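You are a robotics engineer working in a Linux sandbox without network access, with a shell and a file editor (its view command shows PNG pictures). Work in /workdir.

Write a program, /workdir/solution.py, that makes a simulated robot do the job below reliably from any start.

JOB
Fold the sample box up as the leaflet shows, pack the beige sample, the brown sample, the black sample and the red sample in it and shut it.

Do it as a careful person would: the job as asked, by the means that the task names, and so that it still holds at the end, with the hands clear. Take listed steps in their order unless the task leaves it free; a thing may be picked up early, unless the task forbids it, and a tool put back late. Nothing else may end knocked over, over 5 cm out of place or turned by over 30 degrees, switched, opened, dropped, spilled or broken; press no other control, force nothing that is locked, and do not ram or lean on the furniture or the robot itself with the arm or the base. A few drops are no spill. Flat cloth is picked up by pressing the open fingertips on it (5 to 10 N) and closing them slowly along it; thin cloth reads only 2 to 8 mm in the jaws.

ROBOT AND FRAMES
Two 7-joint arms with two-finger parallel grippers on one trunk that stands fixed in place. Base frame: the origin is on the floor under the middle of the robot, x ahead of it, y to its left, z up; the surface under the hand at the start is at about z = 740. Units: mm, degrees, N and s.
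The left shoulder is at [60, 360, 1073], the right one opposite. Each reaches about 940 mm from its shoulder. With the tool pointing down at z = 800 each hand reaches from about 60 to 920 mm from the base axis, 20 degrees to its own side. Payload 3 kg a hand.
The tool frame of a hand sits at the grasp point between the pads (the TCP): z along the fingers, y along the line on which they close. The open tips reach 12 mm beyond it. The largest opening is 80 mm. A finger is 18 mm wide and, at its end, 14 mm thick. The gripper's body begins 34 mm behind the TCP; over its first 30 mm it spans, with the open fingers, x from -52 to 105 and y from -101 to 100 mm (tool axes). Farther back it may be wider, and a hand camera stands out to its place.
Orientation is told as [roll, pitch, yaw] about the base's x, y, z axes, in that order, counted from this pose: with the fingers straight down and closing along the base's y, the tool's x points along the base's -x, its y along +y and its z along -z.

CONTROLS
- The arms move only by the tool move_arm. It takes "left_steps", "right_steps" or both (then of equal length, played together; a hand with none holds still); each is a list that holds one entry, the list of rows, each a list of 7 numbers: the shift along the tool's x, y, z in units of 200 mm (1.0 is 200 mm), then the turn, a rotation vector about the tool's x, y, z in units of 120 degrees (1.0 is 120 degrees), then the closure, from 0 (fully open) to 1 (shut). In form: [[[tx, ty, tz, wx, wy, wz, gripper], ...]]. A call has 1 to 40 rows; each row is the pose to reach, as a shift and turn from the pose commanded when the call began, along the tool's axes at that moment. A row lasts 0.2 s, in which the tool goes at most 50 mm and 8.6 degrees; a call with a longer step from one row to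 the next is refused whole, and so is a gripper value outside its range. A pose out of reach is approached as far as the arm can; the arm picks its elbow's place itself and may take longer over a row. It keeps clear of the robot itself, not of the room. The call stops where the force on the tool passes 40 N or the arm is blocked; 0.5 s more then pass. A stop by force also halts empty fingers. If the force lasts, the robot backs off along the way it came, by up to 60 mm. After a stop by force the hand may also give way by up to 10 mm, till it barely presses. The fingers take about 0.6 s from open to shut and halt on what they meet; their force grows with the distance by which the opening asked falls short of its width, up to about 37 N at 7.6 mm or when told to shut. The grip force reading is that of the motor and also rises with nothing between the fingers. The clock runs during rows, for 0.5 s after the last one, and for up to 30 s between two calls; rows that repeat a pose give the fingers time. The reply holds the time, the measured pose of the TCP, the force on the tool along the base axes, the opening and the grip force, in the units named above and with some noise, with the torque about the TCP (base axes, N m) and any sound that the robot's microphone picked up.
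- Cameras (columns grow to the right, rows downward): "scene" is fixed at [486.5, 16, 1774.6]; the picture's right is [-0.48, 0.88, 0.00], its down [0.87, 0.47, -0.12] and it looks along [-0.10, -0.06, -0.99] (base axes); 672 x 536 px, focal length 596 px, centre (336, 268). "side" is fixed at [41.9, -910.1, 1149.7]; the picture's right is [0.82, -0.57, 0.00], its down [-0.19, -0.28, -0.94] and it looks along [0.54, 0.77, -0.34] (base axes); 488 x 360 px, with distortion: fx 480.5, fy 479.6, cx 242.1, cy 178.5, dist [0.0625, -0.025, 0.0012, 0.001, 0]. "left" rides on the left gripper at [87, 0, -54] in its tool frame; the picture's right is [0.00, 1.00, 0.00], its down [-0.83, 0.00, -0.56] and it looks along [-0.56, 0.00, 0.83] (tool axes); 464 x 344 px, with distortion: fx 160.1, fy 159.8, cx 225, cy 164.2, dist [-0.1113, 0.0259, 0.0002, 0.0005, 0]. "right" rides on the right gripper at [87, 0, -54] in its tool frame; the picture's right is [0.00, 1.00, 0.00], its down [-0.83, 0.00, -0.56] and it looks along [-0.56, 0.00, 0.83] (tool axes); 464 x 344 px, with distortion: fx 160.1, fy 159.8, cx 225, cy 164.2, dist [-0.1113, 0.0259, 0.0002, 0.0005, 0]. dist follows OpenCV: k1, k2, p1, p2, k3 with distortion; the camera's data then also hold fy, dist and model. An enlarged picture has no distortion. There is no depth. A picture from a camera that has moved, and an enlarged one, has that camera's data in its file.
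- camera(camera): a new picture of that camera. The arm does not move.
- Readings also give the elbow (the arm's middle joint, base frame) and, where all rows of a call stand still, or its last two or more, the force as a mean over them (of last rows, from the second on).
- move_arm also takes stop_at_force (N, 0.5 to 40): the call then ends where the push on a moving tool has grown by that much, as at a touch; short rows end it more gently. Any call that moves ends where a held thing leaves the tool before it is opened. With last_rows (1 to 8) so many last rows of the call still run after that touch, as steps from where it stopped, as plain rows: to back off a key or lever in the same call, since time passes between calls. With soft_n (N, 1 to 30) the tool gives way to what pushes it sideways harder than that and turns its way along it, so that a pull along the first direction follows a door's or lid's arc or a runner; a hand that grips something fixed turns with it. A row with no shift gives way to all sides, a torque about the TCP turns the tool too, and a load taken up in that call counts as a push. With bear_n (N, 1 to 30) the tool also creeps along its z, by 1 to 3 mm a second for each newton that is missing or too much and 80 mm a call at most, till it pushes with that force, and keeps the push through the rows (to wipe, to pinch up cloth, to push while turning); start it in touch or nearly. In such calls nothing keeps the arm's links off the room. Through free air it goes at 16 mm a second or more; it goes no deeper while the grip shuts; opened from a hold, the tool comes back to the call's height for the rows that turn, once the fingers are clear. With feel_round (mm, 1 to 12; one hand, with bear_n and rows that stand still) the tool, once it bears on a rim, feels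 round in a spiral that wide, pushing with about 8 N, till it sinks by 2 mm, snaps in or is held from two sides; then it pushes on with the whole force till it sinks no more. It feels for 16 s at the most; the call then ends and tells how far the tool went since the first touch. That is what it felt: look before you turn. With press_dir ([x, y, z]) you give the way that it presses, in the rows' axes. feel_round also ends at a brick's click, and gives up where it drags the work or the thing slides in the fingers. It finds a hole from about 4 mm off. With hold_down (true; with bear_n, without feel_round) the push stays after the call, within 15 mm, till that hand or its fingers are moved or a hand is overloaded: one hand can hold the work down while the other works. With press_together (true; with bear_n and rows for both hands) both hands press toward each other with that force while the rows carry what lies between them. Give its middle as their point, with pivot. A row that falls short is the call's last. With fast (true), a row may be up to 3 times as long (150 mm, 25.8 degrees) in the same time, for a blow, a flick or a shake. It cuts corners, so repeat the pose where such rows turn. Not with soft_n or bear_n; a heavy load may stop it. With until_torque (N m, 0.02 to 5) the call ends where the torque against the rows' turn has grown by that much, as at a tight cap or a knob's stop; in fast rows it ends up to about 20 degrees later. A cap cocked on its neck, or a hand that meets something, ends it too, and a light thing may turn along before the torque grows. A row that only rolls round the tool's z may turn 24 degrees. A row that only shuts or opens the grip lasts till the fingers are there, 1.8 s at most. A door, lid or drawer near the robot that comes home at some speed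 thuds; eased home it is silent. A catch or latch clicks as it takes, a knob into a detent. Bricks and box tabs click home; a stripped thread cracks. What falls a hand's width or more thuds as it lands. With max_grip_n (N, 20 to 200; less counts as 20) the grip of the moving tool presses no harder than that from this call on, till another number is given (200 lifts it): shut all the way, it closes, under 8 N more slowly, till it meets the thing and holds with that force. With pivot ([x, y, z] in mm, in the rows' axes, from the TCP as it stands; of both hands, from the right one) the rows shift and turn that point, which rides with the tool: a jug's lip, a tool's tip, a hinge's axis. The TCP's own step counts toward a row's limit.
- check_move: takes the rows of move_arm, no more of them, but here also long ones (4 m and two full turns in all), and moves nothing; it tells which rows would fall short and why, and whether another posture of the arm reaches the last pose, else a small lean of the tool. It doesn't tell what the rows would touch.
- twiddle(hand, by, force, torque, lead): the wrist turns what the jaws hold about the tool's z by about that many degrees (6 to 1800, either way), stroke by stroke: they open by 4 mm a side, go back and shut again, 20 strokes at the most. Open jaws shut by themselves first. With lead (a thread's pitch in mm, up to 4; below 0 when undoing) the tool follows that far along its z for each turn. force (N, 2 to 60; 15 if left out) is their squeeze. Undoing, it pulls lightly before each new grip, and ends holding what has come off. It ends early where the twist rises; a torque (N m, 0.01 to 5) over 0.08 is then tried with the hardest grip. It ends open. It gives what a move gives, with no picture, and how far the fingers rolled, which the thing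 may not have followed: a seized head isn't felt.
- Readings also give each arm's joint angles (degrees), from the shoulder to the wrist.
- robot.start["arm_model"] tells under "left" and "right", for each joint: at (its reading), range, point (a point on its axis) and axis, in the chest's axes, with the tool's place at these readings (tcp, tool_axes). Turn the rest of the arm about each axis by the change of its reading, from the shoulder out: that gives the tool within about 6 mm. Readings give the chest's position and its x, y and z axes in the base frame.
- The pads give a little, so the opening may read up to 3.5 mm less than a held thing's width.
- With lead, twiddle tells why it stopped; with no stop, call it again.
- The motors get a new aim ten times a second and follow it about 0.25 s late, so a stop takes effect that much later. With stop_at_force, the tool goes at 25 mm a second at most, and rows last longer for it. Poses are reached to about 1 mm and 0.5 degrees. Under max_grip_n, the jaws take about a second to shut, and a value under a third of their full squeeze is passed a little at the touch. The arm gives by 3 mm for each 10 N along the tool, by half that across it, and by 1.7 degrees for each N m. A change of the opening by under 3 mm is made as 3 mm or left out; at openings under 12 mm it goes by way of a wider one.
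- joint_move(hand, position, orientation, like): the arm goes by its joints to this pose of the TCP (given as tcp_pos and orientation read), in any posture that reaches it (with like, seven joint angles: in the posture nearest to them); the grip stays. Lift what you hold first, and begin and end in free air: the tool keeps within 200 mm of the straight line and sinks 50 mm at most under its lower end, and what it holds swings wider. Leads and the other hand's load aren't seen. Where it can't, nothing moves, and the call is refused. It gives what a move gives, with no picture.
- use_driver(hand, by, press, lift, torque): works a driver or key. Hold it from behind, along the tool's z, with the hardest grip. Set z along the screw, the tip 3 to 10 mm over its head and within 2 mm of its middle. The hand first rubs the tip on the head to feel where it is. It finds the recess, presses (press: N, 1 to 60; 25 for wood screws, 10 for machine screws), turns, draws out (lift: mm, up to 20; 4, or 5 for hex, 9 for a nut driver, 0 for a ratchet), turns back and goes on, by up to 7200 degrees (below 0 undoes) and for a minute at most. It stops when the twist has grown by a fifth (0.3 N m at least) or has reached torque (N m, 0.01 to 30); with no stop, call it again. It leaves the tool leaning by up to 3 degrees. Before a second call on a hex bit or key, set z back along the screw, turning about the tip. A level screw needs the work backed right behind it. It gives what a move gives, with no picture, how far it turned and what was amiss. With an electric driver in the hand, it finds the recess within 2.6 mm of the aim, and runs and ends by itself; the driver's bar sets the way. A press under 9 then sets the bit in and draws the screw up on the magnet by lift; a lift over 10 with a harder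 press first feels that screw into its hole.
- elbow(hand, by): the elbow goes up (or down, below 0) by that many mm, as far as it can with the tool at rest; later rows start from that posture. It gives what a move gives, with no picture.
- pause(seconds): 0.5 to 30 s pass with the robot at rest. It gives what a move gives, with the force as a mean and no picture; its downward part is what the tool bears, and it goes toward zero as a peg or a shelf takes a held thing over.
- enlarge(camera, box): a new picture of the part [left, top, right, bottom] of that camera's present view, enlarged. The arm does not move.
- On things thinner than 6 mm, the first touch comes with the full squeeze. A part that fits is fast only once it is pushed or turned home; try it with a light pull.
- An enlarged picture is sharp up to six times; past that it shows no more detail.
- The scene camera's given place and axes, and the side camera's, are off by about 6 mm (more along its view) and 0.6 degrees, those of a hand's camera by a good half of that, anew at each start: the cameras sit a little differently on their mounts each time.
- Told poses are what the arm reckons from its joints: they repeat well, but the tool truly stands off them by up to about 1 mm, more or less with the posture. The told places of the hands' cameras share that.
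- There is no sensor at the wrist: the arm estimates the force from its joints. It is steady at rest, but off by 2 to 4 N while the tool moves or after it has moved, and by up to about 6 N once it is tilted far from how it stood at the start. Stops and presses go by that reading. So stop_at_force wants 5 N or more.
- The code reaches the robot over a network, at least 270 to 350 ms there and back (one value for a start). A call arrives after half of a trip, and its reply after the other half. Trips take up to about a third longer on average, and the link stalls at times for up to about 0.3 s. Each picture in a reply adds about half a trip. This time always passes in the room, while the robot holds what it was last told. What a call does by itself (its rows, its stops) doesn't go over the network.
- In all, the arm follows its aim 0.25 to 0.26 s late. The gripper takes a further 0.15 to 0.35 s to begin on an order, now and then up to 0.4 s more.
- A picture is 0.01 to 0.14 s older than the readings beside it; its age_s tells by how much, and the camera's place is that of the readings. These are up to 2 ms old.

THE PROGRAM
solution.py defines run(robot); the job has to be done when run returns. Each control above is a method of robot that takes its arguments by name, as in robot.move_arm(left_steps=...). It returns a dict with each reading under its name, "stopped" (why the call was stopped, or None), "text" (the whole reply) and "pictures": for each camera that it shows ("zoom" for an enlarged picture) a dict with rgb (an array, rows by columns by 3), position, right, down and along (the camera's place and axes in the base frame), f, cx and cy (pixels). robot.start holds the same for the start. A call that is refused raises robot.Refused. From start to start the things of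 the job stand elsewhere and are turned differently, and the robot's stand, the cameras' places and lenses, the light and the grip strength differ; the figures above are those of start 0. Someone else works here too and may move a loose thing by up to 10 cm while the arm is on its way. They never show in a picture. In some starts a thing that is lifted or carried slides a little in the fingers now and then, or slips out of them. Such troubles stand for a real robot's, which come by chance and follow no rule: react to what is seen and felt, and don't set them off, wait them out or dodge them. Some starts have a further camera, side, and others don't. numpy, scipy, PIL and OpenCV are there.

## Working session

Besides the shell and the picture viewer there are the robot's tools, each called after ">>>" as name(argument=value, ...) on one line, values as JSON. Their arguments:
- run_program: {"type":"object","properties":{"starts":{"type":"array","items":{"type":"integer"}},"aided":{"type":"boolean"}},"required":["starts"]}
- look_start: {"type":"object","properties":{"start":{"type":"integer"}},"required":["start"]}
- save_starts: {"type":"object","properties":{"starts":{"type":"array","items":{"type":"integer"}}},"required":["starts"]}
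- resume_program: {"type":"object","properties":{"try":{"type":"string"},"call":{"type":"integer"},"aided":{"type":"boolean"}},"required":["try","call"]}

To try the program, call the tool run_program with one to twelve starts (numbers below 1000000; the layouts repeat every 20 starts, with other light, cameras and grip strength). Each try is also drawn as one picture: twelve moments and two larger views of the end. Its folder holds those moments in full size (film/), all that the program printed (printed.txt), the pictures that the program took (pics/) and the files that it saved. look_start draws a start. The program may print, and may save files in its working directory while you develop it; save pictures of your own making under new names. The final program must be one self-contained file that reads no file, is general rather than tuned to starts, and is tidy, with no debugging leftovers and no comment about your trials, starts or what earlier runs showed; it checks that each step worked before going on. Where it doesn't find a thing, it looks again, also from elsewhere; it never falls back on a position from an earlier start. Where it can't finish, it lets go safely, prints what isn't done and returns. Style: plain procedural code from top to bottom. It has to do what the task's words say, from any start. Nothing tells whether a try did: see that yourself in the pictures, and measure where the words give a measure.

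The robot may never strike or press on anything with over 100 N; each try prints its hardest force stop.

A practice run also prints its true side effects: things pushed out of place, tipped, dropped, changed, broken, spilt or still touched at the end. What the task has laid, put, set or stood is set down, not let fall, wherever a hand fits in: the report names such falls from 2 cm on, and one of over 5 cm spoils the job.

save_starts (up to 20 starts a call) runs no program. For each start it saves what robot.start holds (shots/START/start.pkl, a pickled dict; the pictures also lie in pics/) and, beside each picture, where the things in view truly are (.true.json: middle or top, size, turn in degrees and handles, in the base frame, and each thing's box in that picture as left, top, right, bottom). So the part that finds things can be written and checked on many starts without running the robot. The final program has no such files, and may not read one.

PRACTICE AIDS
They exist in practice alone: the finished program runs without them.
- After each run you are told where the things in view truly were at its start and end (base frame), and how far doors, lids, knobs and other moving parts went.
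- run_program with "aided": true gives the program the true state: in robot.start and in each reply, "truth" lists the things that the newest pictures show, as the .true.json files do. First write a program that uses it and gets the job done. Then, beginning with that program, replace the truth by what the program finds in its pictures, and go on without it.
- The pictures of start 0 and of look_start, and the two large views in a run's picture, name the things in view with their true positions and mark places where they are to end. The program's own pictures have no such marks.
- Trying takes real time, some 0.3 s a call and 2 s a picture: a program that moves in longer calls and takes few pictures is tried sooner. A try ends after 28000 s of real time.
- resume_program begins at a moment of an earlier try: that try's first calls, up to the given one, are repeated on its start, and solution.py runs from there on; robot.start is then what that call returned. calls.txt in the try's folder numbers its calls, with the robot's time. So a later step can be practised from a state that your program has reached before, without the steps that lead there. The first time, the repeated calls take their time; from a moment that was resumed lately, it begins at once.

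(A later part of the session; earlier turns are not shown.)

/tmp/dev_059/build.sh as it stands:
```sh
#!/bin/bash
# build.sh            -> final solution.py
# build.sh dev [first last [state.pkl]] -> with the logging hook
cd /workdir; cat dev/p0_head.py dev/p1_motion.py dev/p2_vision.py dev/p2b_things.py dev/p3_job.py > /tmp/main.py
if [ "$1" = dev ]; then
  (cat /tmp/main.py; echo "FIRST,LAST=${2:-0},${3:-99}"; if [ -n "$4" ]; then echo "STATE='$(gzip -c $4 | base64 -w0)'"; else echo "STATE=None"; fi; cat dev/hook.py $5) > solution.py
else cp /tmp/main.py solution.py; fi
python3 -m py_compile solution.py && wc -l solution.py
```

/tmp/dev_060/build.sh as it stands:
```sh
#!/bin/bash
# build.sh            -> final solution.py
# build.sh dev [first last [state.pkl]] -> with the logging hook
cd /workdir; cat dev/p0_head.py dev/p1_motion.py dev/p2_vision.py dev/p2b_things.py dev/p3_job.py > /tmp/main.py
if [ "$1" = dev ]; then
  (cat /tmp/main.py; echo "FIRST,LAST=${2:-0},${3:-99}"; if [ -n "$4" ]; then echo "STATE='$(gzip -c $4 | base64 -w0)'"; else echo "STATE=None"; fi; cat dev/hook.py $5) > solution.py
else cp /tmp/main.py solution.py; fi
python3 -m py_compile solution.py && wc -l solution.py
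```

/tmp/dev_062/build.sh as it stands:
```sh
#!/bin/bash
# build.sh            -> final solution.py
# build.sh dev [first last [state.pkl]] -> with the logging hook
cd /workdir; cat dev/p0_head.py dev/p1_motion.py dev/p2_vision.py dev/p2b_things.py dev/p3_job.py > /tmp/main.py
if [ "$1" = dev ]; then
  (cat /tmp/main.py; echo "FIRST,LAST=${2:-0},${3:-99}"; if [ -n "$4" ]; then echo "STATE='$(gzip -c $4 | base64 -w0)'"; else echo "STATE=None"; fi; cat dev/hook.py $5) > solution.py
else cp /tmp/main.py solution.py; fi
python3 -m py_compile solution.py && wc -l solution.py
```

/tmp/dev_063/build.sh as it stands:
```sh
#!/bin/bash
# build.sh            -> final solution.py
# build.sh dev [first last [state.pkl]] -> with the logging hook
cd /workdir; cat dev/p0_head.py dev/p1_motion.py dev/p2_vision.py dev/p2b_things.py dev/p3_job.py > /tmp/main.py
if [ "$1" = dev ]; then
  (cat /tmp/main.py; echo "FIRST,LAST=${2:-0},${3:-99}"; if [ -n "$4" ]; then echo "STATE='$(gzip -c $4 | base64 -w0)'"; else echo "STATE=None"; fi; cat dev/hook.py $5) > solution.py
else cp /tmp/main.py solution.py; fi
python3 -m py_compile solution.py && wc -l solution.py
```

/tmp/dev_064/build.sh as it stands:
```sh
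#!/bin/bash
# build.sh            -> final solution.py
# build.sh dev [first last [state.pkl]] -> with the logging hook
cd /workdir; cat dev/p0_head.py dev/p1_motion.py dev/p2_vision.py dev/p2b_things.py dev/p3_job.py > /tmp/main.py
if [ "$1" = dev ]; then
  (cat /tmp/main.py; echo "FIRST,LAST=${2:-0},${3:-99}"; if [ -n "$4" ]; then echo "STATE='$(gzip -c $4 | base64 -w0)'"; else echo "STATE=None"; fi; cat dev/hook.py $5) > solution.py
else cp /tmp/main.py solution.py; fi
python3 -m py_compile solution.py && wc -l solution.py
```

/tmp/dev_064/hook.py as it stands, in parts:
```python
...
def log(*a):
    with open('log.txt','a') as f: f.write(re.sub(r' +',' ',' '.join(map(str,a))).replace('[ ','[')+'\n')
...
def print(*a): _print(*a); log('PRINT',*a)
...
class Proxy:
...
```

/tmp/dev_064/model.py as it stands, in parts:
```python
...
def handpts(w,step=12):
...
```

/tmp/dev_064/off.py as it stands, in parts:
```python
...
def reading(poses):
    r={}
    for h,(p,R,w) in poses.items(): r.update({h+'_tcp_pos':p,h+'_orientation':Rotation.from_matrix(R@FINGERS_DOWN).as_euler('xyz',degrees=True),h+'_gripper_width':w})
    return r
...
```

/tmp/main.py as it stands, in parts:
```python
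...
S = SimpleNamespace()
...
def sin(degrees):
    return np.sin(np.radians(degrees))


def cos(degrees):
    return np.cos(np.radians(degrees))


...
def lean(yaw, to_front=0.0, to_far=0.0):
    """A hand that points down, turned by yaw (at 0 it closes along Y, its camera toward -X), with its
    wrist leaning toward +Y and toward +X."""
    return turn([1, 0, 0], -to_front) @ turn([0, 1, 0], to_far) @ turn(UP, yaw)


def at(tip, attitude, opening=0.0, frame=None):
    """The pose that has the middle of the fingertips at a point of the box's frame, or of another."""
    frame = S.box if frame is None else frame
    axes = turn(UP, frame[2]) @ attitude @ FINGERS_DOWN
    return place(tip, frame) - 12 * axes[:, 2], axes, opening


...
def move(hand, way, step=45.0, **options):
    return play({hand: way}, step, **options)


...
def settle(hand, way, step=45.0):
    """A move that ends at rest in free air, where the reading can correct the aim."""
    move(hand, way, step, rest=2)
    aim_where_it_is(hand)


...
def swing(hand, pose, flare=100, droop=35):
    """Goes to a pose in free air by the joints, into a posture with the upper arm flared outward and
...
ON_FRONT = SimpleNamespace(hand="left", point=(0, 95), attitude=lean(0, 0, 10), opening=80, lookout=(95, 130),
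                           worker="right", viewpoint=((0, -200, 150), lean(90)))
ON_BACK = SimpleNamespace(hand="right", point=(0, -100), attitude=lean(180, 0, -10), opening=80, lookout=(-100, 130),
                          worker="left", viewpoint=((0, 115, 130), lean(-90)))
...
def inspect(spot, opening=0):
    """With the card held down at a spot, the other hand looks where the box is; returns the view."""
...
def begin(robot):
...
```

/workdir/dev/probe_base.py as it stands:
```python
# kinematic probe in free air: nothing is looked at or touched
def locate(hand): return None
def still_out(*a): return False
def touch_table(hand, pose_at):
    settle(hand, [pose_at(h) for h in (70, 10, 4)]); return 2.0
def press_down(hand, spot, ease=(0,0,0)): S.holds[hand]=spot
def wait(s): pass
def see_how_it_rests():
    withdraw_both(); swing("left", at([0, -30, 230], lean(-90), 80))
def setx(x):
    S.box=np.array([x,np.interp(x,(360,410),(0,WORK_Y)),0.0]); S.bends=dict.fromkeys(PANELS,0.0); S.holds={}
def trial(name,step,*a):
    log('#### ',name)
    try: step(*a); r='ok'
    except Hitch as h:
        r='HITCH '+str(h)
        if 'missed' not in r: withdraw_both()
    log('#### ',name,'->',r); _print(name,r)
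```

>>> run_program(starts=[19])

```text
start 19: the program ran to its end; ended at 452 s after 197 calls; force stops 0; side effects: none; picture: runs/071_start19/film.png
truly, at the start (base frame, mm): sample box middle [660.0, -255.0, 741.0], turned 173.0 degrees; sample middle [799.0, 26.0, 749.0], turned 10.0 degrees; sample box inside top [660.0, -256.0, 743.0], turned 173.0 degrees; sample middle [615.0, 87.0, 749.0], turned -107.0 degrees; sample middle [643.0, 247.0, 749.0], turned -47.0 degrees; sample middle [765.0, 253.0, 749.0], turned -84.0 degrees; sample box back wall middle [648.0, -359.0, 741.0], turned to -0.0 degrees (shut 90.0, open 0.0); sample box right back ear middle [539.0, -346.0, 741.0], turned to 0.0 degrees (shut 90.0, open 0.0); sample box right side middle [551.0, -242.0, 741.0], turned to 0.0 degrees (shut 90.0, open 0.0); sample box lid middle [636.0, -459.0, 741.0], turned to 0.0 degrees (shut 90.0, open 0.0); sample box right lid wing middle [537.0, -450.0, 741.0], turned to 0.0 degrees (shut 90.0, open 0.0); sample box left back ear middle [757.0, -371.0, 741.0], turned to 0.0 degrees (shut 90.0, open 0.0); sample box front wall middle [672.0, -150.0, 741.0], turned to -0.0 degrees (shut 90.0, open 0.0); sample box left side middle [770.0, -267.0, 741.0], turned to 0.0 degrees (shut 90.0, open 0.0); sample box right front ear middle [563.0, -135.0, 741.0], turned to -0.0 degrees (shut 90.0, open 0.0); sample box wall top middle [675.0, -123.0, 741.0], turned to -0.0 degrees (shut 90.0, open 0.0)
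truly, at the end (base frame, mm): sample box middle [660.0, -255.0, 741.0], turned 173.0 degrees; sample middle [799.0, 26.0, 749.0], turned 10.0 degrees; sample box inside top [660.0, -256.0, 743.0], turned 173.0 degrees; sample middle [615.0, 87.0, 749.0], turned -107.0 degrees; sample middle [643.0, 247.0, 749.0], turned -47.0 degrees; sample middle [765.0, 253.0, 749.0], turned -84.0 degrees; sample box right back ear middle [539.0, -346.0, 741.0], turned to 0.0 degrees (shut 90.0, open 0.0); sample box right side middle [551.0, -242.0, 741.0], turned to 0.0 degrees (shut 90.0, open 0.0); sample box right lid wing middle [537.0, -450.0, 741.0], turned to 0.0 degrees (shut 90.0, open 0.0); sample box right front ear middle [563.0, -135.0, 741.0], turned to -0.0 degrees (shut 90.0, open 0.0); sample box back wall middle [648.0, -359.0, 741.0], turned to -0.0 degrees (shut 90.0, open 0.0); sample box lid middle [636.0, -459.0, 741.0], turned to 0.0 degrees (shut 90.0, open 0.0); sample box front wall middle [672.0, -150.0, 741.0], turned to -0.0 degrees (shut 90.0, open 0.0); sample box wall top middle [675.0, -123.0, 741.0], turned to -0.0 degrees (shut 90.0, open 0.0); sample box inner wall middle [678.0, -97.0, 741.0], turned to 0.0 degrees (shut 90.0, open 0.0); sample box lid flap middle [625.0, -553.0, 741.0], turned to 0.0 degrees (shut 90.0, open 0.0)
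truly, parts that move: sample box back wall turns from 90 (shut) to 0 (open) degrees: -0 at the start, -0 to -0 on the way, -0 at the end; sample box right back ear turns from 90 (shut) to 0 (open) degrees: 0 at the start, 0 to 0 on the way, 0 at the end; sample box right side turns from 90 (shut) to 0 (open) degrees: 0 at the start, 0 to 0 on the way, 0 at the end; sample box lid turns from 90 (shut) to 0 (open) degrees: 0 at the start, 0 to 0 on the way, 0 at the end; sample box right lid wing turns from 90 (shut) to 0 (open) degrees: 0 at the start, 0 to 0 on the way, 0 at the end; sample box left back ear turns from 90 (shut) to 0 (open) degrees: 0 at the start, 0 to 0 on the way, 0 at the end; sample box front wall turns from 90 (shut) to 0 (open) degrees: -0 at the start, -0 to -0 on the way, -0 at the end; sample box left side turns from 90 (shut) to 0 (open) degrees: 0 at the start, 0 to 0 on the way, 0 at the end
wing x=350 far=0 HITCH the left hand does not reach
wing x=350 far=6 ok
wing x=350 far=12 ok
wing x=365 far=0 HITCH the left hand does not reach
wing x=365 far=6 ok
wing x=365 far=12 ok
wing x=395 far=0 ok
wing x=395 far=6 ok
wing x=395 far=12 ok
```

```bash
cd /workdir; grep -E "####|REFUSED|reach|hold_down.*joint|crease.*joint" runs/071_start19/log.txt | cut -c1-220
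```

```text
#### wing x=350 far=0
REFUSED joint_move hold_down it found no way there; nothing moved
REFUSED joint_move hold_down it found no way there; nothing moved
[8] hold_down:969 joint 26.4 R[19.8 -267.9 79.9] F[1 2 2] w0.0 q[60 -3 -43 167 59 19 -130] | 
REFUSED joint_move crease it found no way there; nothing moved
REFUSED joint_move crease it found no way there; nothing moved
REFUSED joint_move crease it found no way there; nothing moved
[13] crease:1024 37.8 L[-35.9 -153.2 174.2] F[0 0 0] w0.0 rF[1 2 0] | left hand out of reach, approached as far as the arm can: row 2 (row 2: the arm would meet the other arm; short by 28.0 mm and 0.0 degrees)
[14] withdraw:271 38.9 L[-35.8 -153.1 174.3] F[0 0 0] w0.0 rF[0 2 1] | left hand out of reach, approached as far as the arm can: row 1 (row 1: the arm would meet the other arm; short by 40.0 mm and 0.0 degrees)
[15] withdraw:276 40.0 L[-35.8 -153.1 174.3] F[0 0 0] w0.0 rF[0 2 1] | left hand out of reach, approached as far as the arm can: row 1 (row 1: the arm would meet the other arm; short by 28.0 mm and 0.0 degrees)
#### wing x=350 far=0 -> HITCH the left hand does not reach
#### wing x=350 far=6
[25] hold_down:969 joint 66.6 R[19.6 -268.3 80.1] F[1 0 0] w0.0 q[-96 56 78 162 -68 42 -43] | 
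[30] crease:1024 joint 78.2 L[-140.9 -219.8 100. ] F[1 0 0] w0.0 q[15 49 62 118 -62 46 23] rF[0 1 1] | 
#### wing x=350 far=6 -> ok
#### wing x=350 far=12
[47] hold_down:969 joint 119.7 R[19.4 -267.7 79.8] F[1 0 1] w0.0 q[-92 52 78 159 -56 43 -51] | 
[52] crease:1024 joint 131.5 L[-141.3 -219.9 100. ] F[1 1 1] w0.0 q[15 50 62 117 -62 46 23] rF[0 1 1] | 
#### wing x=350 far=12 -> ok
#### wing x=365 far=0
REFUSED joint_move hold_down it found no way there; nothing moved
REFUSED joint_move hold_down it found no way there; nothing moved
[69] hold_down:969 joint 174.7 R[19.8 -268.6 79.9] F[0 0 0] w0.0 q[21 -1 -5 164 58 21 -130] | 
REFUSED joint_move crease it found no way there; nothing moved
REFUSED joint_move crease it found no way there; nothing moved
REFUSED joint_move crease it found no way there; nothing moved
[74] crease:1024 187.1 L[-110.2 -199.9 121.7] F[1 0 0] w0.0 rF[0 2 0] | left hand out of reach, approached as far as the arm can: row 4 (row 4: the arm would meet the other arm; short by 4.0 mm and 0.0 degrees)
#### wing x=365 far=0 -> HITCH the left hand does not reach
#### wing x=365 far=6
[84] hold_down:969 joint 213.6 R[20. -267.9 79.7] F[1 1 1] w0.0 q[-92 50 77 160 -61 37 -48] | 
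[89] crease:1024 joint 224.4 L[-141.3 -220.4 100.6] F[1 -2 1] w0.0 q[15 50 62 116 -61 46 21] rF[1 2 0] | 
#### wing x=365 far=6 -> ok
#### wing x=365 far=12
[107] hold_down:969 joint 266.5 R[19.7 -267.7 80.6] F[1 0 3] w0.0 q[-90 51 78 157 -54 44 -52] | 
[112] crease:1024 joint 277.4 L[-141.1 -220.4 100.3] F[2 -1 2] w0.0 q[15 50 62 116 -61 46 21] rF[0 1 1] | 
#### wing x=365 far=12 -> ok
#### wing x=395 far=0
[129] hold_down:969 joint 317.2 R[19.5 -267.2 80.7] F[0 1 1] w0.0 q[-92 54 75 157 -71 36 -43] | 
[134] crease:1024 joint 327.8 L[-141.6 -220. 99.6] F[2 -1 -1] w0.0 q[10 63 70 111 -72 57 22] rF[0 1 0] | 
#### wing x=395 far=0 -> ok
#### wing x=395 far=6
[152] hold_down:969 joint 368.8 R[20.5 -267.6 80.3] F[0 1 3] w0.0 q[-91 55 76 154 -62 43 -48] | 
[157] crease:1024 joint 379.7 L[-141.6 -220.5 100.3] F[1 0 -1] w0.0 q[10 63 70 111 -72 57 22] rF[1 2 1] | 
#### wing x=395 far=6 -> ok
#### wing x=395 far=12
[174] hold_down:969 joint 420.8 R[19.5 -267.7 79.8] F[2 0 2] w0.0 q[-88 56 77 151 -56 48 -52] | 
[179] crease:1024 joint 431.5 L[-141. -219.9 99.7] F[0 -2 1] w0.0 q[10 63 70 111 -72 57 22] rF[2 2 2] | 
#### wing x=395 far=12 -> ok
```

```bash
cd /workdir; for s in 125 145 165 161; do echo "--- $s"; awk '/==== stage 1/{f=1} /==== stage 3/{f=0} f' runs/069_start$s/log.txt | grep -E "REFUSED|reach|PRINT|joint|fold_ear:10(5|6)[0-9] .*  ?100" | cut -c1-250; done
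```

```text
--- 125
[98] hold_down:969 joint 182.6 L[-0.2 94.9 130.3] F[0 1 0] w0.0 q[-52 50 87 145 -55 58 78] | 
[105] inspect:985 joint 194.7 R[-0.3 -199.7 149.8] F[1 -3 -1] w0.0 q[-84 60 100 160 -70 65 -16] lF[-1 2 30] | 
[107] crease:1024 joint 197.8 R[154.5 -55.4 100. ] F[1 0 0] w0.0 q[-40 58 73 124 -68 55 -17] lF[-1 2 27] | 
[117] inspect:985 joint 230.9 R[-0. -200. 150.] F[0 -1 -2] w0.0 q[-82 74 98 159 -77 78 -12] lF[-3 2 27] | box[-3.5 0.8 -0.7] 
REFUSED joint_move crease it found no way there; nothing moved
[120] crease:1024 joint 237.6 R[-154.6 -54.9 100.3] F[1 -2 -2] w0.0 q[57 -7 10 170 14 13 -36] lF[-4 3 28] | 
[130] inspect:985 joint 274.2 R[-0.2 -200.1 150.4] F[0 -1 -1] w0.0 q[-83 69 99 160 -74 74 -12] lF[2 1 28] | box[3.9 0.4 1.4] 
[133] fold_ear:1062 277.6 R[-24.1 -187. 141.6] F[3 -1 0] w27.0 lF[2 1 28] | right hand out of reach, approached as far as the arm can: row 2 (row 2: the arm would meet the robot's body; short by 22.0 mm and 1.0 degrees)
PRINT fold a back ear in: the right hand does not reach
[137] hold_down:969 joint 287.5 L[-0.2 94.7 130.1] F[-1 0 1] w80.0 q[-52 50 87 145 -55 58 78] | 
[143] inspect:985 joint 298.2 R[-0.2 -200.1 149.9] F[1 -1 -1] w80.0 q[-82 74 98 159 -77 77 -13] lF[-2 2 30] | 
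[150] inspect:985 joint 318.8 R[-0.3 -200. 150.4] F[1 -1 0] w46.1 q[-87 50 103 161 -63 56 -20] lF[-2 1 27] | 
[153] fold_ear:1064 joint 322.2 R[91.9 -122. 100. ] F[-1 -2 1] w46.1 q[-53 49 76 138 -58 49 -24] lF[-3 1 29] | 
[154] fold_ear:1064 323.8 R[91.6 -122.2 100.2] F[0 -2 1] w80.0 lF[-2 2 29] | 
[160] inspect:985 joint 339.5 R[0. -200.2 150.3] F[0 -1 0] w46.1 q[-87 50 103 161 -64 56 -20] lF[-1 -1 27] | 
[165] hold_down:969 joint 349.4 R[-0.2 -99.8 129.5] F[-1 -1 -2] w46.1 q[-59 59 92 154 -85 64 -84] | 
[172] inspect:985 joint 361.2 L[0.2 113.7 130. ] F[0 1 0] w80.0 q[-58 58 91 150 -72 63 -3] rF[1 -3 28] | 
[174] fold_ear:1064 joint 364.1 L[91.1 122.4 100.2] F[-1 0 0] w80.0 q[-50 49 75 137 -58 50 -23] rF[1 -5 28] | 
[180] inspect:985 joint 379.1 L[-0.1 114.8 129.7] F[0 1 -1] w46.1 q[-59 43 91 152 -63 50 -8] rF[1 -4 30] | 
[183] fold_ear:1062 382.9 L[-81. 121.3 106.8] F[0 0 0] w79.5 rF[1 -2 29] | left hand out of reach, approached as far as the arm can: row 5 (row 5: the arm would meet the robot's body; short by 21.0 mm and 1.0 degrees)
PRINT fold a front ear in: the left hand does not reach
[187] hold_down:969 joint 394.2 R[-0. -100.2 129.8] F[2 -1 0] w80.0 q[-60 56 92 154 -83 61 -84] | 
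[193] inspect:985 joint 405.1 L[0.7 115.6 130. ] F[0 1 0] w79.5 q[-59 43 91 151 -63 51 -8] rF[2 -2 29] | 
[200] inspect:985 joint 424.3 L[0.2 114.9 130.3] F[-1 0 0] w45.5 q[-60 44 91 152 -63 50 -7] rF[1 -2 28] | 
--- 145
[105] hold_down:969 joint 185.6 L[-0.2 94.8 130.3] F[1 1 0] w0.0 q[-52 51 87 144 -55 59 78] | 
[112] inspect:985 joint 197.0 R[0. -199.8 150.5] F[2 0 1] w0.0 q[-85 60 100 160 -70 65 -16] lF[-1 0 27] | box[0.7 1.8 0. ] 
[114] crease:1024 joint 199.8 R[154.2 -54.8 100.5] F[1 2 0] w0.0 q[-40 59 73 124 -68 56 -16] lF[-2 0 28] | 
[124] inspect:985 joint 232.8 R[0.2 -200.1 149.9] F[1 1 0] w0.0 q[-82 73 98 159 -76 77 -13] lF[-3 3 29] | box[-2.4 1.3 -0.5] 
REFUSED joint_move crease it found no way there; nothing moved
[127] crease:1024 joint 239.3 R[-154.1 -55. 100.4] F[3 1 1] w0.0 q[56 -7 10 170 15 12 -37] lF[-3 4 29] | 
[137] inspect:985 joint 274.3 R[0.2 -199.6 150.2] F[1 2 2] w0.0 q[-83 70 99 160 -75 74 -12] lF[3 3 27] | box[3.7 2. 1.6] 
[145] inspect:985 joint 294.2 R[0.5 -199.9 150.2] F[1 3 0] w46.0 q[-87 49 102 160 -63 56 -21] lF[2 3 29] | box[0.4 1.8 -0.1] 
[148] fold_ear:1064 joint 298.0 R[91.8 -122. 100.4] F[1 2 -1] w46.0 q[-52 49 76 138 -58 50 -24] lF[2 2 28] | box[0.4 1.6 -0.1] 
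[149] fold_ear:1064 299.4 R[91.5 -122.1 100.1] F[3 2 -1] w80.0 lF[2 2 28] | box[0.4 1.6 -0.1] 
[155] inspect:985 joint 314.7 R[-0.3 -200.7 149.7] F[0 2 0] w46.0 q[-87 50 102 160 -64 56 -20] lF[2 3 28] | box[0.4 1.6 -0.1] 
[160] hold_down:969 joint 325.1 R[0.7 -100.2 130. ] F[2 2 -1] w46.0 q[-60 55 92 154 -83 60 -84] | box[-0.3 2.3 0. ] 
[167] inspect:985 joint 336.3 L[0.1 114.7 130.3] F[0 0 0] w80.0 q[-58 58 90 150 -72 63 -3] rF[2 5 28] | 
[169] fold_ear:1064 joint 338.3 L[91.4 121.8 100.1] F[-1 0 0] w80.0 q[-50 49 75 137 -58 50 -23] rF[2 5 27] | 
[175] inspect:985 joint 353.0 L[0.3 114.5 129.9] F[-1 0 1] w46.0 q[-59 43 90 151 -63 50 -8] rF[2 4 27] | 
[178] fold_ear:1062 356.9 L[-80.3 121.1 106.4] F[0 0 0] w80.0 rF[2 4 27] | left hand out of reach, approached as far as the arm can: row 5 (row 5: the arm would meet the robot's body; short by 21.0 mm and 1.0 degrees)
PRINT fold a front ear in: the left hand does not reach
[182] hold_down:969 joint 367.9 R[0.3 -100. 130. ] F[2 1 2] w80.0 q[-60 58 92 154 -84 63 -85] | 
[188] inspect:985 joint 378.2 L[0.1 115. 130.1] F[0 1 0] w80.0 q[-58 61 91 150 -74 65 -2] rF[4 1 28] | box[-1.1 1.7 0.2] 
[195] inspect:985 joint 397.4 L[-0.6 114.4 130. ] F[-1 0 1] w46.0 q[-59 43 90 151 -62 50 -8] rF[4 0 28] | box[0.1 1.7 0.3] 
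--- 165
[103] hold_down:969 joint 182.3 L[0. 94.8 130.1] F[-2 0 0] w0.0 q[-52 50 87 144 -54 58 78] | box[-1.9 1. 0.4] 
[110] inspect:985 joint 193.9 R[-0.8 -199.9 150.5] F[0 -1 2] w0.0 q[-85 59 101 160 -69 64 -17] lF[-3 0 29] | 
[112] crease:1024 joint 196.8 R[154.1 -54.1 100. ] F[0 0 0] w0.0 q[-40 59 74 124 -69 56 -16] lF[-3 -1 27] | 
[123] inspect:985 joint 230.6 R[-0.6 -200.3 150.2] F[0 0 1] w0.0 q[-82 73 98 160 -76 77 -13] lF[-6 4 28] | box[-3. -0.8 -0. ] 
REFUSED joint_move crease it found no way there; nothing moved
[126] crease:1024 joint 237.1 R[-154.9 -55.1 99.7] F[2 0 1] w0.0 q[61 -7 4 171 13 12 -36] lF[-6 2 28] | 
[136] inspect:985 joint 273.1 R[0.2 -200. 149.9] F[0 0 1] w0.0 q[-84 69 99 161 -74 73 -13] lF[0 2 27] | box[4.2 -0.1 2.1] 
[144] inspect:985 joint 293.0 R[-0.8 -200.2 149.8] F[0 1 2] w45.9 q[-88 50 103 161 -64 56 -21] lF[-1 4 28] | 
[147] fold_ear:1064 joint 296.1 R[91.4 -122.4 100.5] F[0 0 1] w45.9 q[-53 49 76 138 -58 50 -25] lF[-1 2 27] | 
[148] fold_ear:1064 297.8 R[91.1 -121.6 100.3] F[1 0 1] w79.9 lF[-1 3 28] | 
[154] inspect:985 joint 313.2 R[-0.3 -200.8 150.2] F[0 1 2] w45.9 q[-88 50 103 161 -64 56 -21] lF[-1 4 28] | 
[159] hold_down:969 joint 324.5 R[0.4 -100.7 130. ] F[1 -2 1] w45.9 q[-60 61 92 154 -86 66 -84] | 
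[166] inspect:985 joint 336.7 L[0.3 115.2 130.2] F[-4 -1 -2] w79.9 q[-58 57 91 150 -72 62 -2] rF[3 0 27] | box[0.9 1.9 0.6] 
[168] fold_ear:1064 joint 338.7 L[91.6 121.8 99.7] F[-2 -1 -2] w79.9 q[-53 58 78 137 -66 56 -18] rF[2 0 27] | 
[174] inspect:985 joint 353.4 L[0. 115.7 130.1] F[0 0 -2] w45.9 q[-59 48 91 151 -67 55 -4] rF[2 -1 27] | 
[177] fold_ear:1062 357.3 L[-82. 120.5 106.2] F[1 0 -1] w79.9 rF[1 -3 28] | left hand out of reach, approached as far as the arm can: row 5 (row 5: the arm would meet the robot's body; short by 20.0 mm and 1.0 degrees)
PRINT fold a front ear in: the left hand does not reach
[181] hold_down:969 joint 367.0 R[0.1 -100.3 130. ] F[2 0 0] w79.9 q[-60 58 92 154 -84 63 -84] | box[0.5 -1.5 0.7] 
[187] inspect:985 joint 376.7 L[-0.5 114.9 129.7] F[-1 0 0] w79.9 q[-58 43 91 151 -63 50 -6] rF[4 1 27] | box[0.8 1.8 0.7] 
[194] inspect:985 joint 394.9 L[0.5 115.6 130.4] F[-3 0 -3] w45.9 q[-59 44 91 152 -63 51 -6] rF[3 -1 28] | 
--- 161
[134] hold_down:969 joint 238.2 L[0.2 94.8 129.6] F[2 0 -1] w0.0 q[-48 52 84 139 -55 60 78] | 
[141] inspect:985 joint 249.8 R[-0.1 -199.8 150.4] F[0 1 2] w0.0 q[-84 58 98 156 -69 64 -22] lF[2 -2 27] | 
[143] crease:1024 joint 253.5 R[154.5 -55.9 99.7] F[0 -1 1] w0.0 q[-40 61 73 120 -69 58 -21] lF[2 -1 27] | 
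[153] inspect:985 joint 286.6 R[-0.1 -200.6 150.2] F[0 -2 0] w0.0 q[-84 57 98 156 -68 63 -22] lF[-1 0 27] | box[-3.5 0.3 -1.4] 
REFUSED joint_move crease it found no way there; nothing moved
[156] crease:1024 joint 293.7 R[-155.2 -55.7 99.4] F[1 -1 1] w0.0 q[52 -7 9 170 16 12 -44] lF[-1 0 27] | 
[166] inspect:985 joint 330.2 R[-0.1 -199.7 150.3] F[0 0 2] w0.0 q[-86 53 100 158 -66 60 -22] lF[4 0 28] | box[5. -0. 1.5] 
[174] inspect:985 joint 349.5 R[-0.4 -199.8 150.3] F[0 0 0] w45.9 q[-83 59 98 156 -70 65 -22] lF[3 0 28] | 
[177] fold_ear:1064 joint 352.7 R[91.9 -121.5 99.8] F[0 1 1] w45.9 q[-54 56 76 133 -63 57 -26] lF[3 -1 29] | 
[178] fold_ear:1064 354.2 R[91.2 -121.9 100.1] F[0 1 1] w79.9 lF[3 0 29] | 
[184] inspect:985 joint 369.6 R[-0.2 -199.2 149.6] F[0 1 1] w45.9 q[-84 59 97 156 -70 64 -22] lF[3 2 29] | 
[189] hold_down:969 joint 379.2 R[0.1 -99.7 129.7] F[0 0 2] w45.9 q[-62 59 91 152 -84 63 -90] | 
[196] inspect:985 joint 391.2 L[-0.4 114.2 130.4] F[2 1 0] w79.4 q[-53 43 86 146 -61 51 -8] rF[2 1 28] | 
[198] fold_ear:1064 joint 393.2 L[91.7 120.7 100.2] F[-1 0 0] w79.4 q[-46 50 72 132 -57 50 -23] rF[1 2 28] | 
[204] inspect:985 joint 408.9 L[-0. 115.2 130. ] F[2 -1 0] w45.6 q[-54 42 87 147 -61 50 -8] rF[2 2 29] | 
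[212] inspect:985 joint 425.9 L[0. 114.9 130.1] F[1 0 -1] w45.6 q[-54 43 87 146 -61 51 -8] rF[1 0 28] | 
```

```bash
cd /workdir; cat dev/probe_base.py > /tmp/probe2.py; cat >> /tmp/probe2.py <<'E'
def fold_ear(hand, name, mode):
    spot = ON_FRONT if hand == "right" else ON_BACK
    across, along = (1 if name.endswith("+") else -1), (1 if hand == "left" else -1)
    def pad(inward, out, height, tilt=0, opening=46):
        attitude = lean(-90 * along, 5 * along, across * tilt)
        return at([across * (63.6 - inward), along * (78.2 + out), height], attitude, opening)
    inspect(spot, 80)
    flare,droop,tilt=mode
    swing(hand, pad(-37, 44, 100, tilt, 80),flare,droop)
    settle(hand, [pad(-37, 44, height, tilt, 80) for height, tilt in ((55, -4), (13, 0))], 25)
    move(hand, pad(-28, 44, 13, 6), rest=2)
    move(hand, [pad(36 * sin(angle) - 5, 36 * cos(angle) + 10, 13, 6) for angle in (-10, 5, 20, 35, 50)]
               + [pad(32, 24, 17, 3), pad(43, 10, 22)], 8)
    move(hand, [pad(10 + 36 * sin(angle), 10 + 36 * cos(angle), 22) for angle in np.linspace(105, 155, 4)], 10, rest=6)
    move(hand, [pad(44, 0, 22), pad(44, 8, 100)], 15)
    inspect(spot, 46)
def run(robot):
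    begin(Proxy(robot))
    for x in (352,365,395):
        setx(x)
        for hand,name in (("right","back ear-"),("left","front ear-")):
            for mode in ((0,20,-4),(100,35,-10),(100,70,-10),(60,35,-4)):
                trial(f'{name} x={x} {mode}',fold_ear,hand,name,mode)
E
dev/build.sh dev 0 99 "" /tmp/probe2.py
```

```text
1624 solution.py
```

>>> run_program(starts=[19])

```text
start 19: the program ran to its end; ended at 694 s after 252 calls; force stops 0; side effects: none; picture: runs/072_start19/film.png
truly, at the start (base frame, mm): sample box middle [660.0, -255.0, 741.0], turned 173.0 degrees; sample middle [799.0, 26.0, 749.0], turned 10.0 degrees; sample box inside top [660.0, -256.0, 743.0], turned 173.0 degrees; sample middle [615.0, 87.0, 749.0], turned -107.0 degrees; sample middle [643.0, 247.0, 749.0], turned -47.0 degrees; sample middle [765.0, 253.0, 749.0], turned -84.0 degrees; sample box back wall middle [648.0, -359.0, 741.0], turned to -0.0 degrees (shut 90.0, open 0.0); sample box right back ear middle [539.0, -346.0, 741.0], turned to 0.0 degrees (shut 90.0, open 0.0); sample box right side middle [551.0, -242.0, 741.0], turned to 0.0 degrees (shut 90.0, open 0.0); sample box lid middle [636.0, -459.0, 741.0], turned to 0.0 degrees (shut 90.0, open 0.0); sample box right lid wing middle [537.0, -450.0, 741.0], turned to 0.0 degrees (shut 90.0, open 0.0); sample box left back ear middle [757.0, -371.0, 741.0], turned to 0.0 degrees (shut 90.0, open 0.0); sample box front wall middle [672.0, -150.0, 741.0], turned to -0.0 degrees (shut 90.0, open 0.0); sample box left side middle [770.0, -267.0, 741.0], turned to 0.0 degrees (shut 90.0, open 0.0); sample box right front ear middle [563.0, -135.0, 741.0], turned to -0.0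 degrees (shut 90.0, open 0.0); sample box wall top middle [675.0, -123.0, 741.0], turned to -0.0 degrees (shut 90.0, open 0.0)
truly, at the end (base frame, mm): sample box middle [660.0, -255.0, 741.0], turned 173.0 degrees; sample middle [799.0, 26.0, 749.0], turned 10.0 degrees; sample box inside top [660.0, -256.0, 743.0], turned 173.0 degrees; sample middle [615.0, 87.0, 749.0], turned -107.0 degrees; sample middle [643.0, 247.0, 749.0], turned -47.0 degrees; sample middle [765.0, 253.0, 749.0], turned -84.0 degrees; sample box right front ear middle [563.0, -135.0, 741.0], turned to -0.0 degrees (shut 90.0, open 0.0); sample box right side middle [551.0, -242.0, 741.0], turned to 0.0 degrees (shut 90.0, open 0.0); sample box right back ear middle [539.0, -346.0, 741.0], turned to 0.0 degrees (shut 90.0, open 0.0); sample box front wall middle [672.0, -150.0, 741.0], turned to -0.0 degrees (shut 90.0, open 0.0); sample box wall top middle [675.0, -123.0, 741.0], turned to -0.0 degrees (shut 90.0, open 0.0); sample box inner wall middle [678.0, -97.0, 741.0], turned to 0.0 degrees (shut 90.0, open 0.0); sample box back wall middle [648.0, -359.0, 741.0], turned to -0.0 degrees (shut 90.0, open 0.0); sample box right lid wing middle [537.0, -450.0, 741.0], turned to 0.0 degrees (shut 90.0, open 0.0); sample box left front ear middle [782.0, -161.0, 741.0], turned to -0.0 degrees (shut 90.0, open 0.0); sample box left side middle [770.0, -267.0, 741.0], turned to 0.0 degrees (shut 90.0, open 0.0)
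truly, parts that move: sample box back wall turns from 90 (shut) to 0 (open) degrees: -0 at the start, -0 to -0 on the way, -0 at the end; sample box right back ear turns from 90 (shut) to 0 (open) degrees: 0 at the start, 0 to 0 on the way, 0 at the end; sample box right side turns from 90 (shut) to 0 (open) degrees: 0 at the start, 0 to 0 on the way, 0 at the end; sample box lid turns from 90 (shut) to 0 (open) degrees: 0 at the start, 0 to 0 on the way, 0 at the end; sample box right lid wing turns from 90 (shut) to 0 (open) degrees: 0 at the start, 0 to 0 on the way, 0 at the end; sample box left back ear turns from 90 (shut) to 0 (open) degrees: 0 at the start, 0 to 0 on the way, 0 at the end; sample box front wall turns from 90 (shut) to 0 (open) degrees: -0 at the start, -0 to -0 on the way, -0 at the end; sample box left side turns from 90 (shut) to 0 (open) degrees: 0 at the start, 0 to 0 on the way, 0 at the end
back ear- x=352 (0, 20, -4) ok
back ear- x=352 (100, 35, -10) ok
back ear- x=352 (100, 70, -10) ok
back ear- x=352 (60, 35, -4) ok
front ear- x=352 (0, 20, -4) ok
front ear- x=352 (100, 35, -10) HITCH the left hand does not reach
front ear- x=352 (100, 70, -10) ok
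front ear- x=352 (60, 35, -4) ok
back ear- x=365 (0, 20, -4) ok
back ear- x=365 (100, 35, -10) ok
back ear- x=365 (100, 70, -10) ok
back ear- x=365 (60, 35, -4) ok
front ear- x=365 (0, 20, -4) ok
front ear- x=365 (100, 35, -10) ok
front ear- x=365 (100, 70, -10) ok
front ear- x=365 (60, 35, -4) ok
back ear- x=395 (0, 20, -4) ok
back ear- x=395 (100, 35, -10) ok
back ear- x=395 (100, 70, -10) ok
back ear- x=395 (60, 35, -4) ok
front ear- x=395 (0, 20, -4) ok
front ear- x=395 (100, 35, -10) ok
front ear- x=395 (100, 70, -10) ok
front ear- x=395 (60, 35, -4) ok
```

```bash
cd /workdir; grep -E "#### .*->|REFUSED|reach|fold_ear.*joint" $(ls -d runs/* | tail -1)/log.txt | sed 's/out of reach, approached as far as the arm can//' | cut -c1-220
```

```text
[7] fold_ear:1610 joint 19.8 R[-100.9 -122.4 100. ] F[1 0 0] w80.0 q[13 -14 46 171 45 23 -74] lF[0 1 0] | 
#### back ear- x=352 (0, 20, -4) -> ok
REFUSED joint_move fold_ear it found no way there; nothing moved
[14] fold_ear:1610 joint 43.5 R[-100.8 -122.2 100.5] F[0 0 0] w46.1 q[53 -10 -3 170 26 24 -64] lF[2 0 0] | 
#### back ear- x=352 (100, 35, -10) -> ok
REFUSED joint_move fold_ear it found no way there; nothing moved
REFUSED joint_move fold_ear it found no way there; nothing moved
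[22] fold_ear:1610 joint 72.0 R[-100.5 -122. 100. ] F[1 0 0] w46.1 q[29 -10 23 169 35 27 -70] lF[1 0 0] | 
#### back ear- x=352 (100, 70, -10) -> ok
REFUSED joint_move fold_ear it found no way there; nothing moved
[30] fold_ear:1610 joint 97.8 R[-100.8 -121.7 100.1] F[-1 0 1] w46.1 q[30 -12 27 172 35 20 -68] lF[1 0 0] | 
#### back ear- x=352 (60, 35, -4) -> ok
[46] fold_ear:1610 joint 140.8 L[-100.4 121.9 99.9] F[1 -1 -2] w80.0 q[13 -14 46 171 46 22 -74] rF[0 -1 1] | 
#### front ear- x=352 (0, 20, -4) -> ok
REFUSED joint_move fold_ear it found no way there; nothing moved
[53] fold_ear:1610 joint 163.8 L[-100.9 122.2 100. ] F[2 0 0] w46.1 q[52 -10 -2 170 26 25 -64] rF[0 0 0] | 
[58] fold_ear:1615 175.6 L[-26.3 65.4 21.4] F[1 1 -1] w46.1 rF[-1 0 -1] | left hand : row 5 (row 5: the arm would meet the other arm; short by 5.0 mm and 0.0 degrees)
[60] withdraw:276 178.2 L[-27. 68.4 122.2] F[0 -1 2] w46.1 rF[-1 0 -1] | left hand : row 2 (row 2: joint 5, 6, 7 at its end (1 is at the shoulder); short by 8.0 mm and 0.0 degrees)
#### front ear- x=352 (100, 35, -10) -> HITCH the left hand does not reach
[63] withdraw:276 184.9 L[-27.9 69.2 125.9] F[2 -2 -2] w46.1 | left hand : row 1 (row 1: joint 5, 6, 7 at its end (1 is at the shoulder); short by 4.0 mm and 0.0 degrees)
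REFUSED joint_move fold_ear it found no way there; nothing moved
REFUSED joint_move fold_ear it found no way there; nothing moved
[69] fold_ear:1610 joint 204.5 L[-100.7 121.9 99.9] F[1 2 0] w80.0 q[32 -10 20 169 34 26 -70] rF[0 -1 1] | 
#### front ear- x=352 (100, 70, -10) -> ok
[76] fold_ear:1610 joint 228.6 L[-99.9 122.1 100.2] F[1 -2 -2] w46.1 q[48 -11 5 173 24 18 -60] rF[0 1 0] | 
[81] fold_ear:1615 241.5 L[-33.6 58. 22.6] F[2 2 0] w46.1 rF[0 0 0] | left hand : row 7 (row 7: the arm would meet the other arm; short by 5.0 mm and 0.0 degrees)
#### front ear- x=352 (60, 35, -4) -> ok
[92] fold_ear:1610 joint 274.6 R[-100.5 -122.1 100. ] F[0 0 0] w80.0 q[7 -13 50 170 45 23 -76] lF[4 0 0] | 
#### back ear- x=365 (0, 20, -4) -> ok
REFUSED joint_move fold_ear it found no way there; nothing moved
[99] fold_ear:1610 joint 298.5 R[-100.9 -122.3 100.1] F[0 0 1] w46.1 q[51 -9 -3 169 25 26 -66] lF[3 0 1] | 
#### back ear- x=365 (100, 35, -10) -> ok
REFUSED joint_move fold_ear it found no way there; nothing moved
REFUSED joint_move fold_ear it found no way there; nothing moved
[107] fold_ear:1610 joint 325.6 R[-100. -122.2 100.2] F[-1 0 1] w46.1 q[31 -9 18 168 32 27 -71] lF[1 -1 -1] | 
#### back ear- x=365 (100, 70, -10) -> ok
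[115] fold_ear:1610 joint 352.0 R[-100.4 -122.2 99.8] F[0 0 0] w46.1 q[49 -10 1 172 21 18 -60] lF[0 0 0] | 
#### back ear- x=365 (60, 35, -4) -> ok
[131] fold_ear:1610 joint 395.5 L[-100.8 122. 100.2] F[0 0 0] w80.0 q[7 -13 50 169 44 23 -75] rF[1 0 0] | 
#### front ear- x=365 (0, 20, -4) -> ok
REFUSED joint_move fold_ear it found no way there; nothing moved
[138] fold_ear:1610 joint 418.2 L[-100. 122. 100.3] F[0 0 0] w46.1 q[52 -8 -4 168 24 25 -64] rF[1 -1 0] | 
#### front ear- x=365 (100, 35, -10) -> ok
REFUSED joint_move fold_ear it found no way there; nothing moved
REFUSED joint_move fold_ear it found no way there; nothing moved
[146] fold_ear:1610 joint 443.1 L[-100.6 122.1 100.2] F[3 0 0] w46.1 q[32 -8 17 168 31 27 -70] rF[-1 0 0] | 
#### front ear- x=365 (100, 70, -10) -> ok
[154] fold_ear:1610 joint 467.6 L[-100.7 122.2 100.4] F[2 -1 -1] w46.1 q[48 -10 2 171 21 18 -60] rF[0 -1 1] | 
#### front ear- x=365 (60, 35, -4) -> ok
[170] fold_ear:1610 joint 512.1 R[-100.3 -122.3 99.7] F[0 0 0] w80.0 q[3 -10 46 168 38 23 -77] lF[3 -2 -1] | 
#### back ear- x=395 (0, 20, -4) -> ok
[177] fold_ear:1610 joint 531.5 R[-100.3 -122.4 99.8] F[1 0 1] w46.1 q[-67 57 87 161 -69 54 -7] lF[2 -1 0] | 
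#### back ear- x=395 (100, 35, -10) -> ok
[185] fold_ear:1610 joint 550.5 R[-100.3 -121.8 100.3] F[2 -1 2] w46.1 q[-67 57 87 161 -68 54 -7] lF[2 0 -1] | 
#### back ear- x=395 (100, 70, -10) -> ok
[193] fold_ear:1610 joint 572.4 R[-101.3 -122. 100.5] F[-1 0 -1] w46.1 q[40 -8 5 169 22 19 -66] lF[1 -1 0] | 
#### back ear- x=395 (60, 35, -4) -> ok
[209] fold_ear:1610 joint 614.8 L[-101.2 121.9 99.7] F[0 -1 0] w80.0 q[6 -7 45 165 32 21 -70] rF[1 0 0] | 
#### front ear- x=395 (0, 20, -4) -> ok
[216] fold_ear:1610 joint 633.8 L[-101.2 122.6 99.7] F[3 -1 0] w46.1 q[-60 62 85 157 -71 57 -2] rF[0 0 0] | 
#### front ear- x=395 (100, 35, -10) -> ok
[224] fold_ear:1610 joint 652.0 L[-101. 122. 100.1] F[1 -2 -1] w46.1 q[-60 62 85 158 -71 57 -2] rF[1 0 0] | 
#### front ear- x=395 (100, 70, -10) -> ok
[232] fold_ear:1610 joint 673.9 L[-100.4 122.3 100.5] F[0 0 -1] w46.1 q[44 -5 4 166 21 19 -62] rF[1 0 1] | 
#### front ear- x=395 (60, 35, -4) -> ok
```

```bash
cd /workdir; cat dev/swings.py; python3 dev/swings.py 072 2>&1 | head -60
```

```text
# clearance of joint moves to the leaflet, the table and the box, from the logged joints
import sys,re,glob,json,pickle; sys.path.insert(0,'/workdir/dev')
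import model
exec(open('/workdir/dev/off.py').read())
from multiprocessing import Pool
def one(d):
    s=int(d.split('start')[-1]); L=[]
    with open(d+'/views.pkl','rb') as f:
        while not L: L=[t for t in pickle.load(f)['things'] if t['name']=='leaflet']
    L=L[0]; u,v=np.meshgrid(np.linspace(-210,210,43),np.linspace(0,1,32)); leaf=place(np.c_[-96+165*v.ravel(),u.ravel(),265*v.ravel()],(*L['centre'][:2],L['yaw']+90))
    from scipy.spatial import cKDTree; K=cKDTree(leaf)
    J={int(l.split()[0]):np.array(l.split()[1:],float) for l in open(d+'/joints.txt')}; ns=sorted(J); out=[]; A={}; box=None
    for l in open(d+'/log.txt'):
        m=re.match(r'\[(\d+)\] LOC . \[([-\d. ]+)\]',l)
        if m: box=np.array(m.group(2).split(),float)
        m=re.match(r'\[(\d+)\] (\w+:\d+) (joint )?[\d.]+ ([LR])',l)
        if m and int(m.group(1))>1:
            n=int(m.group(1)); a,b=J[ns[ns.index(n)-1]],J[n]; h='left' if m.group(4)=='L' else 'right'; o=6 if h=='left' else 22
            dl=db=dt=1e9
            if box is not None:
                B={'side+':A.get('sF',0),'side-':A.get('sN',0),'front wall':A.get('fw',0),'wall top':A.get('top',0),'inner wall':A.get('in',0),'back wall':A.get('bw',0),'lid':A.get('lid',0),'flap':A.get('flap',0),'wing+':A.get('wF',0),'wing-':A.get('wN',0),'front ear+':A.get('efF',0),'front ear-':A.get('efN',0),'back ear+':A.get('ebF',0),'back ear-':A.get('ebN',0)}
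                fr=panel_frames(box,B); KB=cKDTree(np.vstack([RIMS[k][0]@fr[k][0].T+fr[k][1] for k in PANELS]))
            for t in (np.linspace(0,1,13) if m.group(3) else [1]):
                q=a[o:o+7]+(b[o:o+7]-a[o:o+7])*t; p,R=model.fk(h,q); P=model.handpts(40)@R.T+p; Sp=model.spheres(h,q)
                dl=min(dl,K.query(P)[0].min(),(K.query(Sp[:,:3])[0]-Sp[:,3]).min())
                if m.group(3):
                    dt=min(dt,P[:,2].min()-740)
                    if box is not None: db=min(db,KB.query(P)[0].min())
            out.append((m.group(2)+(' J' if m.group(3) else ''),s,dl,db,dt))
        for k,v in re.findall(r'(\w+)=(-?\d+)',l): A[k]=int(v)
    return out
R=sum(Pool(8).map(one,sorted(glob.glob(f'/workdir/runs/{sys.argv[1]}*'))),[])
for k in dict.fromkeys(r[0] for r in R):
    X=[r for r in R if r[0]==k]; o=[]
    for i,n,lim in ((2,'leaflet',25),(3,'box',35),(4,'table',50)):
        w=min(X,key=lambda r:r[i])
        if w[i]<lim: o.append(f'{n} {w[i]:.0f} (start {w[1]}; {len({r[1] for r in X if r[i]<lim})} starts)')
    if o: print(k,*o)
multiprocessing.pool.RemoteTraceback: 
"""
Traceback (most recent call last):
  File "/workdir/dev/swings.py", line 8, in one
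    with open(d+'/views.pkl','rb') as f:
         ~~~~^^^^^^^^^^^^^^^^^^^^^
FileNotFoundError: [Errno 2] No such file or directory: '/workdir/runs/072_start19/views.pkl'
"""

The above exception was the direct cause of the following exception:

Traceback (most recent call last):
  File "/workdir/dev/swings.py", line 32, in <module>
    R=sum(Pool(8).map(one,sorted(glob.glob(f'/workdir/runs/{sys.argv[1]}*'))),[])
          ~~~~~~~~~~~^^^^^^^^^^^^^^^^^^^^^^^^^^^^^^^^^^^^^^^^^^^^^^^^^^^^^^^^
FileNotFoundError: [Errno 2] No such file or directory: '/workdir/runs/072_start19/views.pkl'
```

```bash
cd /workdir; cat > dev/paths.py <<'E'
# lowest point and sideways swing of the hand in joint moves (joints interpolated)
import sys,re,glob; sys.path.insert(0,'/workdir/dev')
import numpy as np, model
np.set_printoptions(precision=0,suppress=True,linewidth=200)
for d in sorted(glob.glob(f'/workdir/runs/{sys.argv[1]}*')):
    J={int(l.split()[0]):np.array(l.split()[1:],float) for l in open(d+'/joints.txt')}; ns=sorted(J); prev=None
    for l in open(d+'/log.txt'):
        m=re.match(r'\[(\d+)\] (\w+:\d+) (joint )[\d.]+ ([LR])',l)
        if m and int(m.group(1))>1 and re.search(sys.argv[2],m.group(2)):
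            n=int(m.group(1)); a,b=J[ns[ns.index(n)-1]],J[n]; h='left' if m.group(4)=='L' else 'right'; o=6 if h=='left' else 22
            T=[];low=1e9
            for t in np.linspace(0,1,21):
                q=a[o:o+7]+(b[o:o+7]-a[o:o+7])*t; p,R=model.fk(h,q); P=model.handpts(80)@R.T+p; T.append(p); low=min(low,P[:,2].min()-740)
            T=np.array(T); print(d[-8:],n,m.group(2),h[0],'q',a[o:o+7],'->',b[o:o+7],'low %.0f'%low,'x',T[[0,-1],0],T[:,0].min().round(),T[:,0].max().round(),'y',T[[0,-1],1],T[:,1].min().round(),T[:,1].max().round())
E
python3 dev/paths.py 072 'fold_ear|inspect' | awk 'NR<=8 || NR>55' | cut -c1-200
```

```text
_start19 6 inspect:985 r q [ -1. -19.  -7. 148.  -3.  51.  -6.] -> [-82.  70.  99. 161. -75.  74. -11.] low -4 x [470. 352.] 257.0 470.0 y [-419. -200.] -419.0 -200.0
_start19 7 fold_ear:1610 r q [-82.  70.  99. 161. -75.  74. -11.] -> [ 13. -14.  46. 171.  45.  23. -74.] low 10 x [352. 252.] 135.0 352.0 y [-200. -124.] -200.0 -124.0
_start19 13 inspect:985 r q [ 43.  -0.   3. 161.  12.  16. -56.] -> [-82.  70.  99. 161. -75.  74. -12.] low -38 x [332. 352.] 156.0 352.0 y [ -88. -200.] -200.0 -88.0
_start19 14 fold_ear:1610 r q [-82.  70.  99. 161. -75.  74. -12.] -> [ 53. -10.  -3. 170.  26.  24. -64.] low -32 x [352. 253.] 117.0 352.0 y [-200. -123.] -240.0 -123.0
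_start19 21 inspect:985 r q [ 97.   0. -51. 161.  12.  16. -56.] -> [-82.  70.  99. 161. -75.  74. -12.] low -80 x [333. 352.] 114.0 352.0 y [ -86. -200.] -276.0 -86.0
_start19 22 fold_ear:1610 r q [-82.  70.  99. 161. -75.  74. -12.] -> [ 29. -10.  23. 169.  35.  27. -70.] low -9 x [352. 254.] 130.0 352.0 y [-200. -123.] -205.0 -123.0
_start19 29 inspect:985 r q [ 73.  -0. -28. 161.  11.  16. -54.] -> [-82.  70.  99. 161. -75.  74. -12.] low -62 x [332. 352.] 132.0 352.0 y [ -87. -201.] -239.0 -87.0
_start19 30 fold_ear:1610 r q [-82.  70.  99. 161. -75.  74. -12.] -> [ 30. -12.  27. 172.  35.  20. -68.] low -7 x [352. 252.] 125.0 352.0 y [-201. -123.] -201.0 -123.0
```

```bash
cd /workdir; cat dev/probe_base.py > /tmp/probe3.py; cat >> /tmp/probe3.py <<'E'
def fold_ear(hand, name, mode):
    spot = ON_FRONT if hand == "right" else ON_BACK
    across, along = (1 if name.endswith("+") else -1), (1 if hand == "left" else -1)
    def pad(inward, out, height, tilt=0, opening=46):
        attitude = lean(-90 * along, 5 * along, across * tilt)
        return at([across * (63.6 - inward), along * (78.2 + out), height], attitude, opening)
    inspect(spot, 80)
    up,top,tilt=mode
    if up:
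        S.reading=S.robot.elbow(hand=hand,by=up); log('Q',np.round(S.reading[hand+'_joint angles']),S.reading[hand+'_elbow'])
    settle(hand, [pad(-37, 44, height, tilt, 80) for height, tilt in ((top,tilt),(55, tilt), (13, 0))], 25)
    log('Q',np.round(S.reading[hand+'_joint angles']),S.reading[hand+'_elbow'])
    move(hand, pad(-28, 44, 13, 6), rest=2)
    log('Q',np.round(S.reading[hand+'_joint angles']),S.reading[hand+'_elbow'])
    move(hand, [pad(36 * sin(angle) - 5, 36 * cos(angle) + 10, 13, 6) for angle in (-10, 5, 20, 35, 50)]
               + [pad(32, 24, 17, 3), pad(43, 10, 22)], 8)
    move(hand, [pad(10 + 36 * sin(angle), 10 + 36 * cos(angle), 22) for angle in np.linspace(105, 155, 4)], 10, rest=6)
    move(hand, [pad(44, 0, 22), pad(44, 8, 100)], 15)
    inspect(spot, 46)
def run(robot):
    begin(Proxy(robot))
    for x in (352,365):
        setx(x)
        for hand,name in (("right","back ear-"),("left","front ear-")):
            for mode in ((0,100,-4),(0,80,-10),(0,80,-10),(0,80,-14),(100,80,-10),(200,80,-10)):
                trial(f'{name} x={x} {mode}',fold_ear,hand,name,mode)
E
dev/build.sh dev 0 99 "" /tmp/probe3.py
```

```text
1627 solution.py
```

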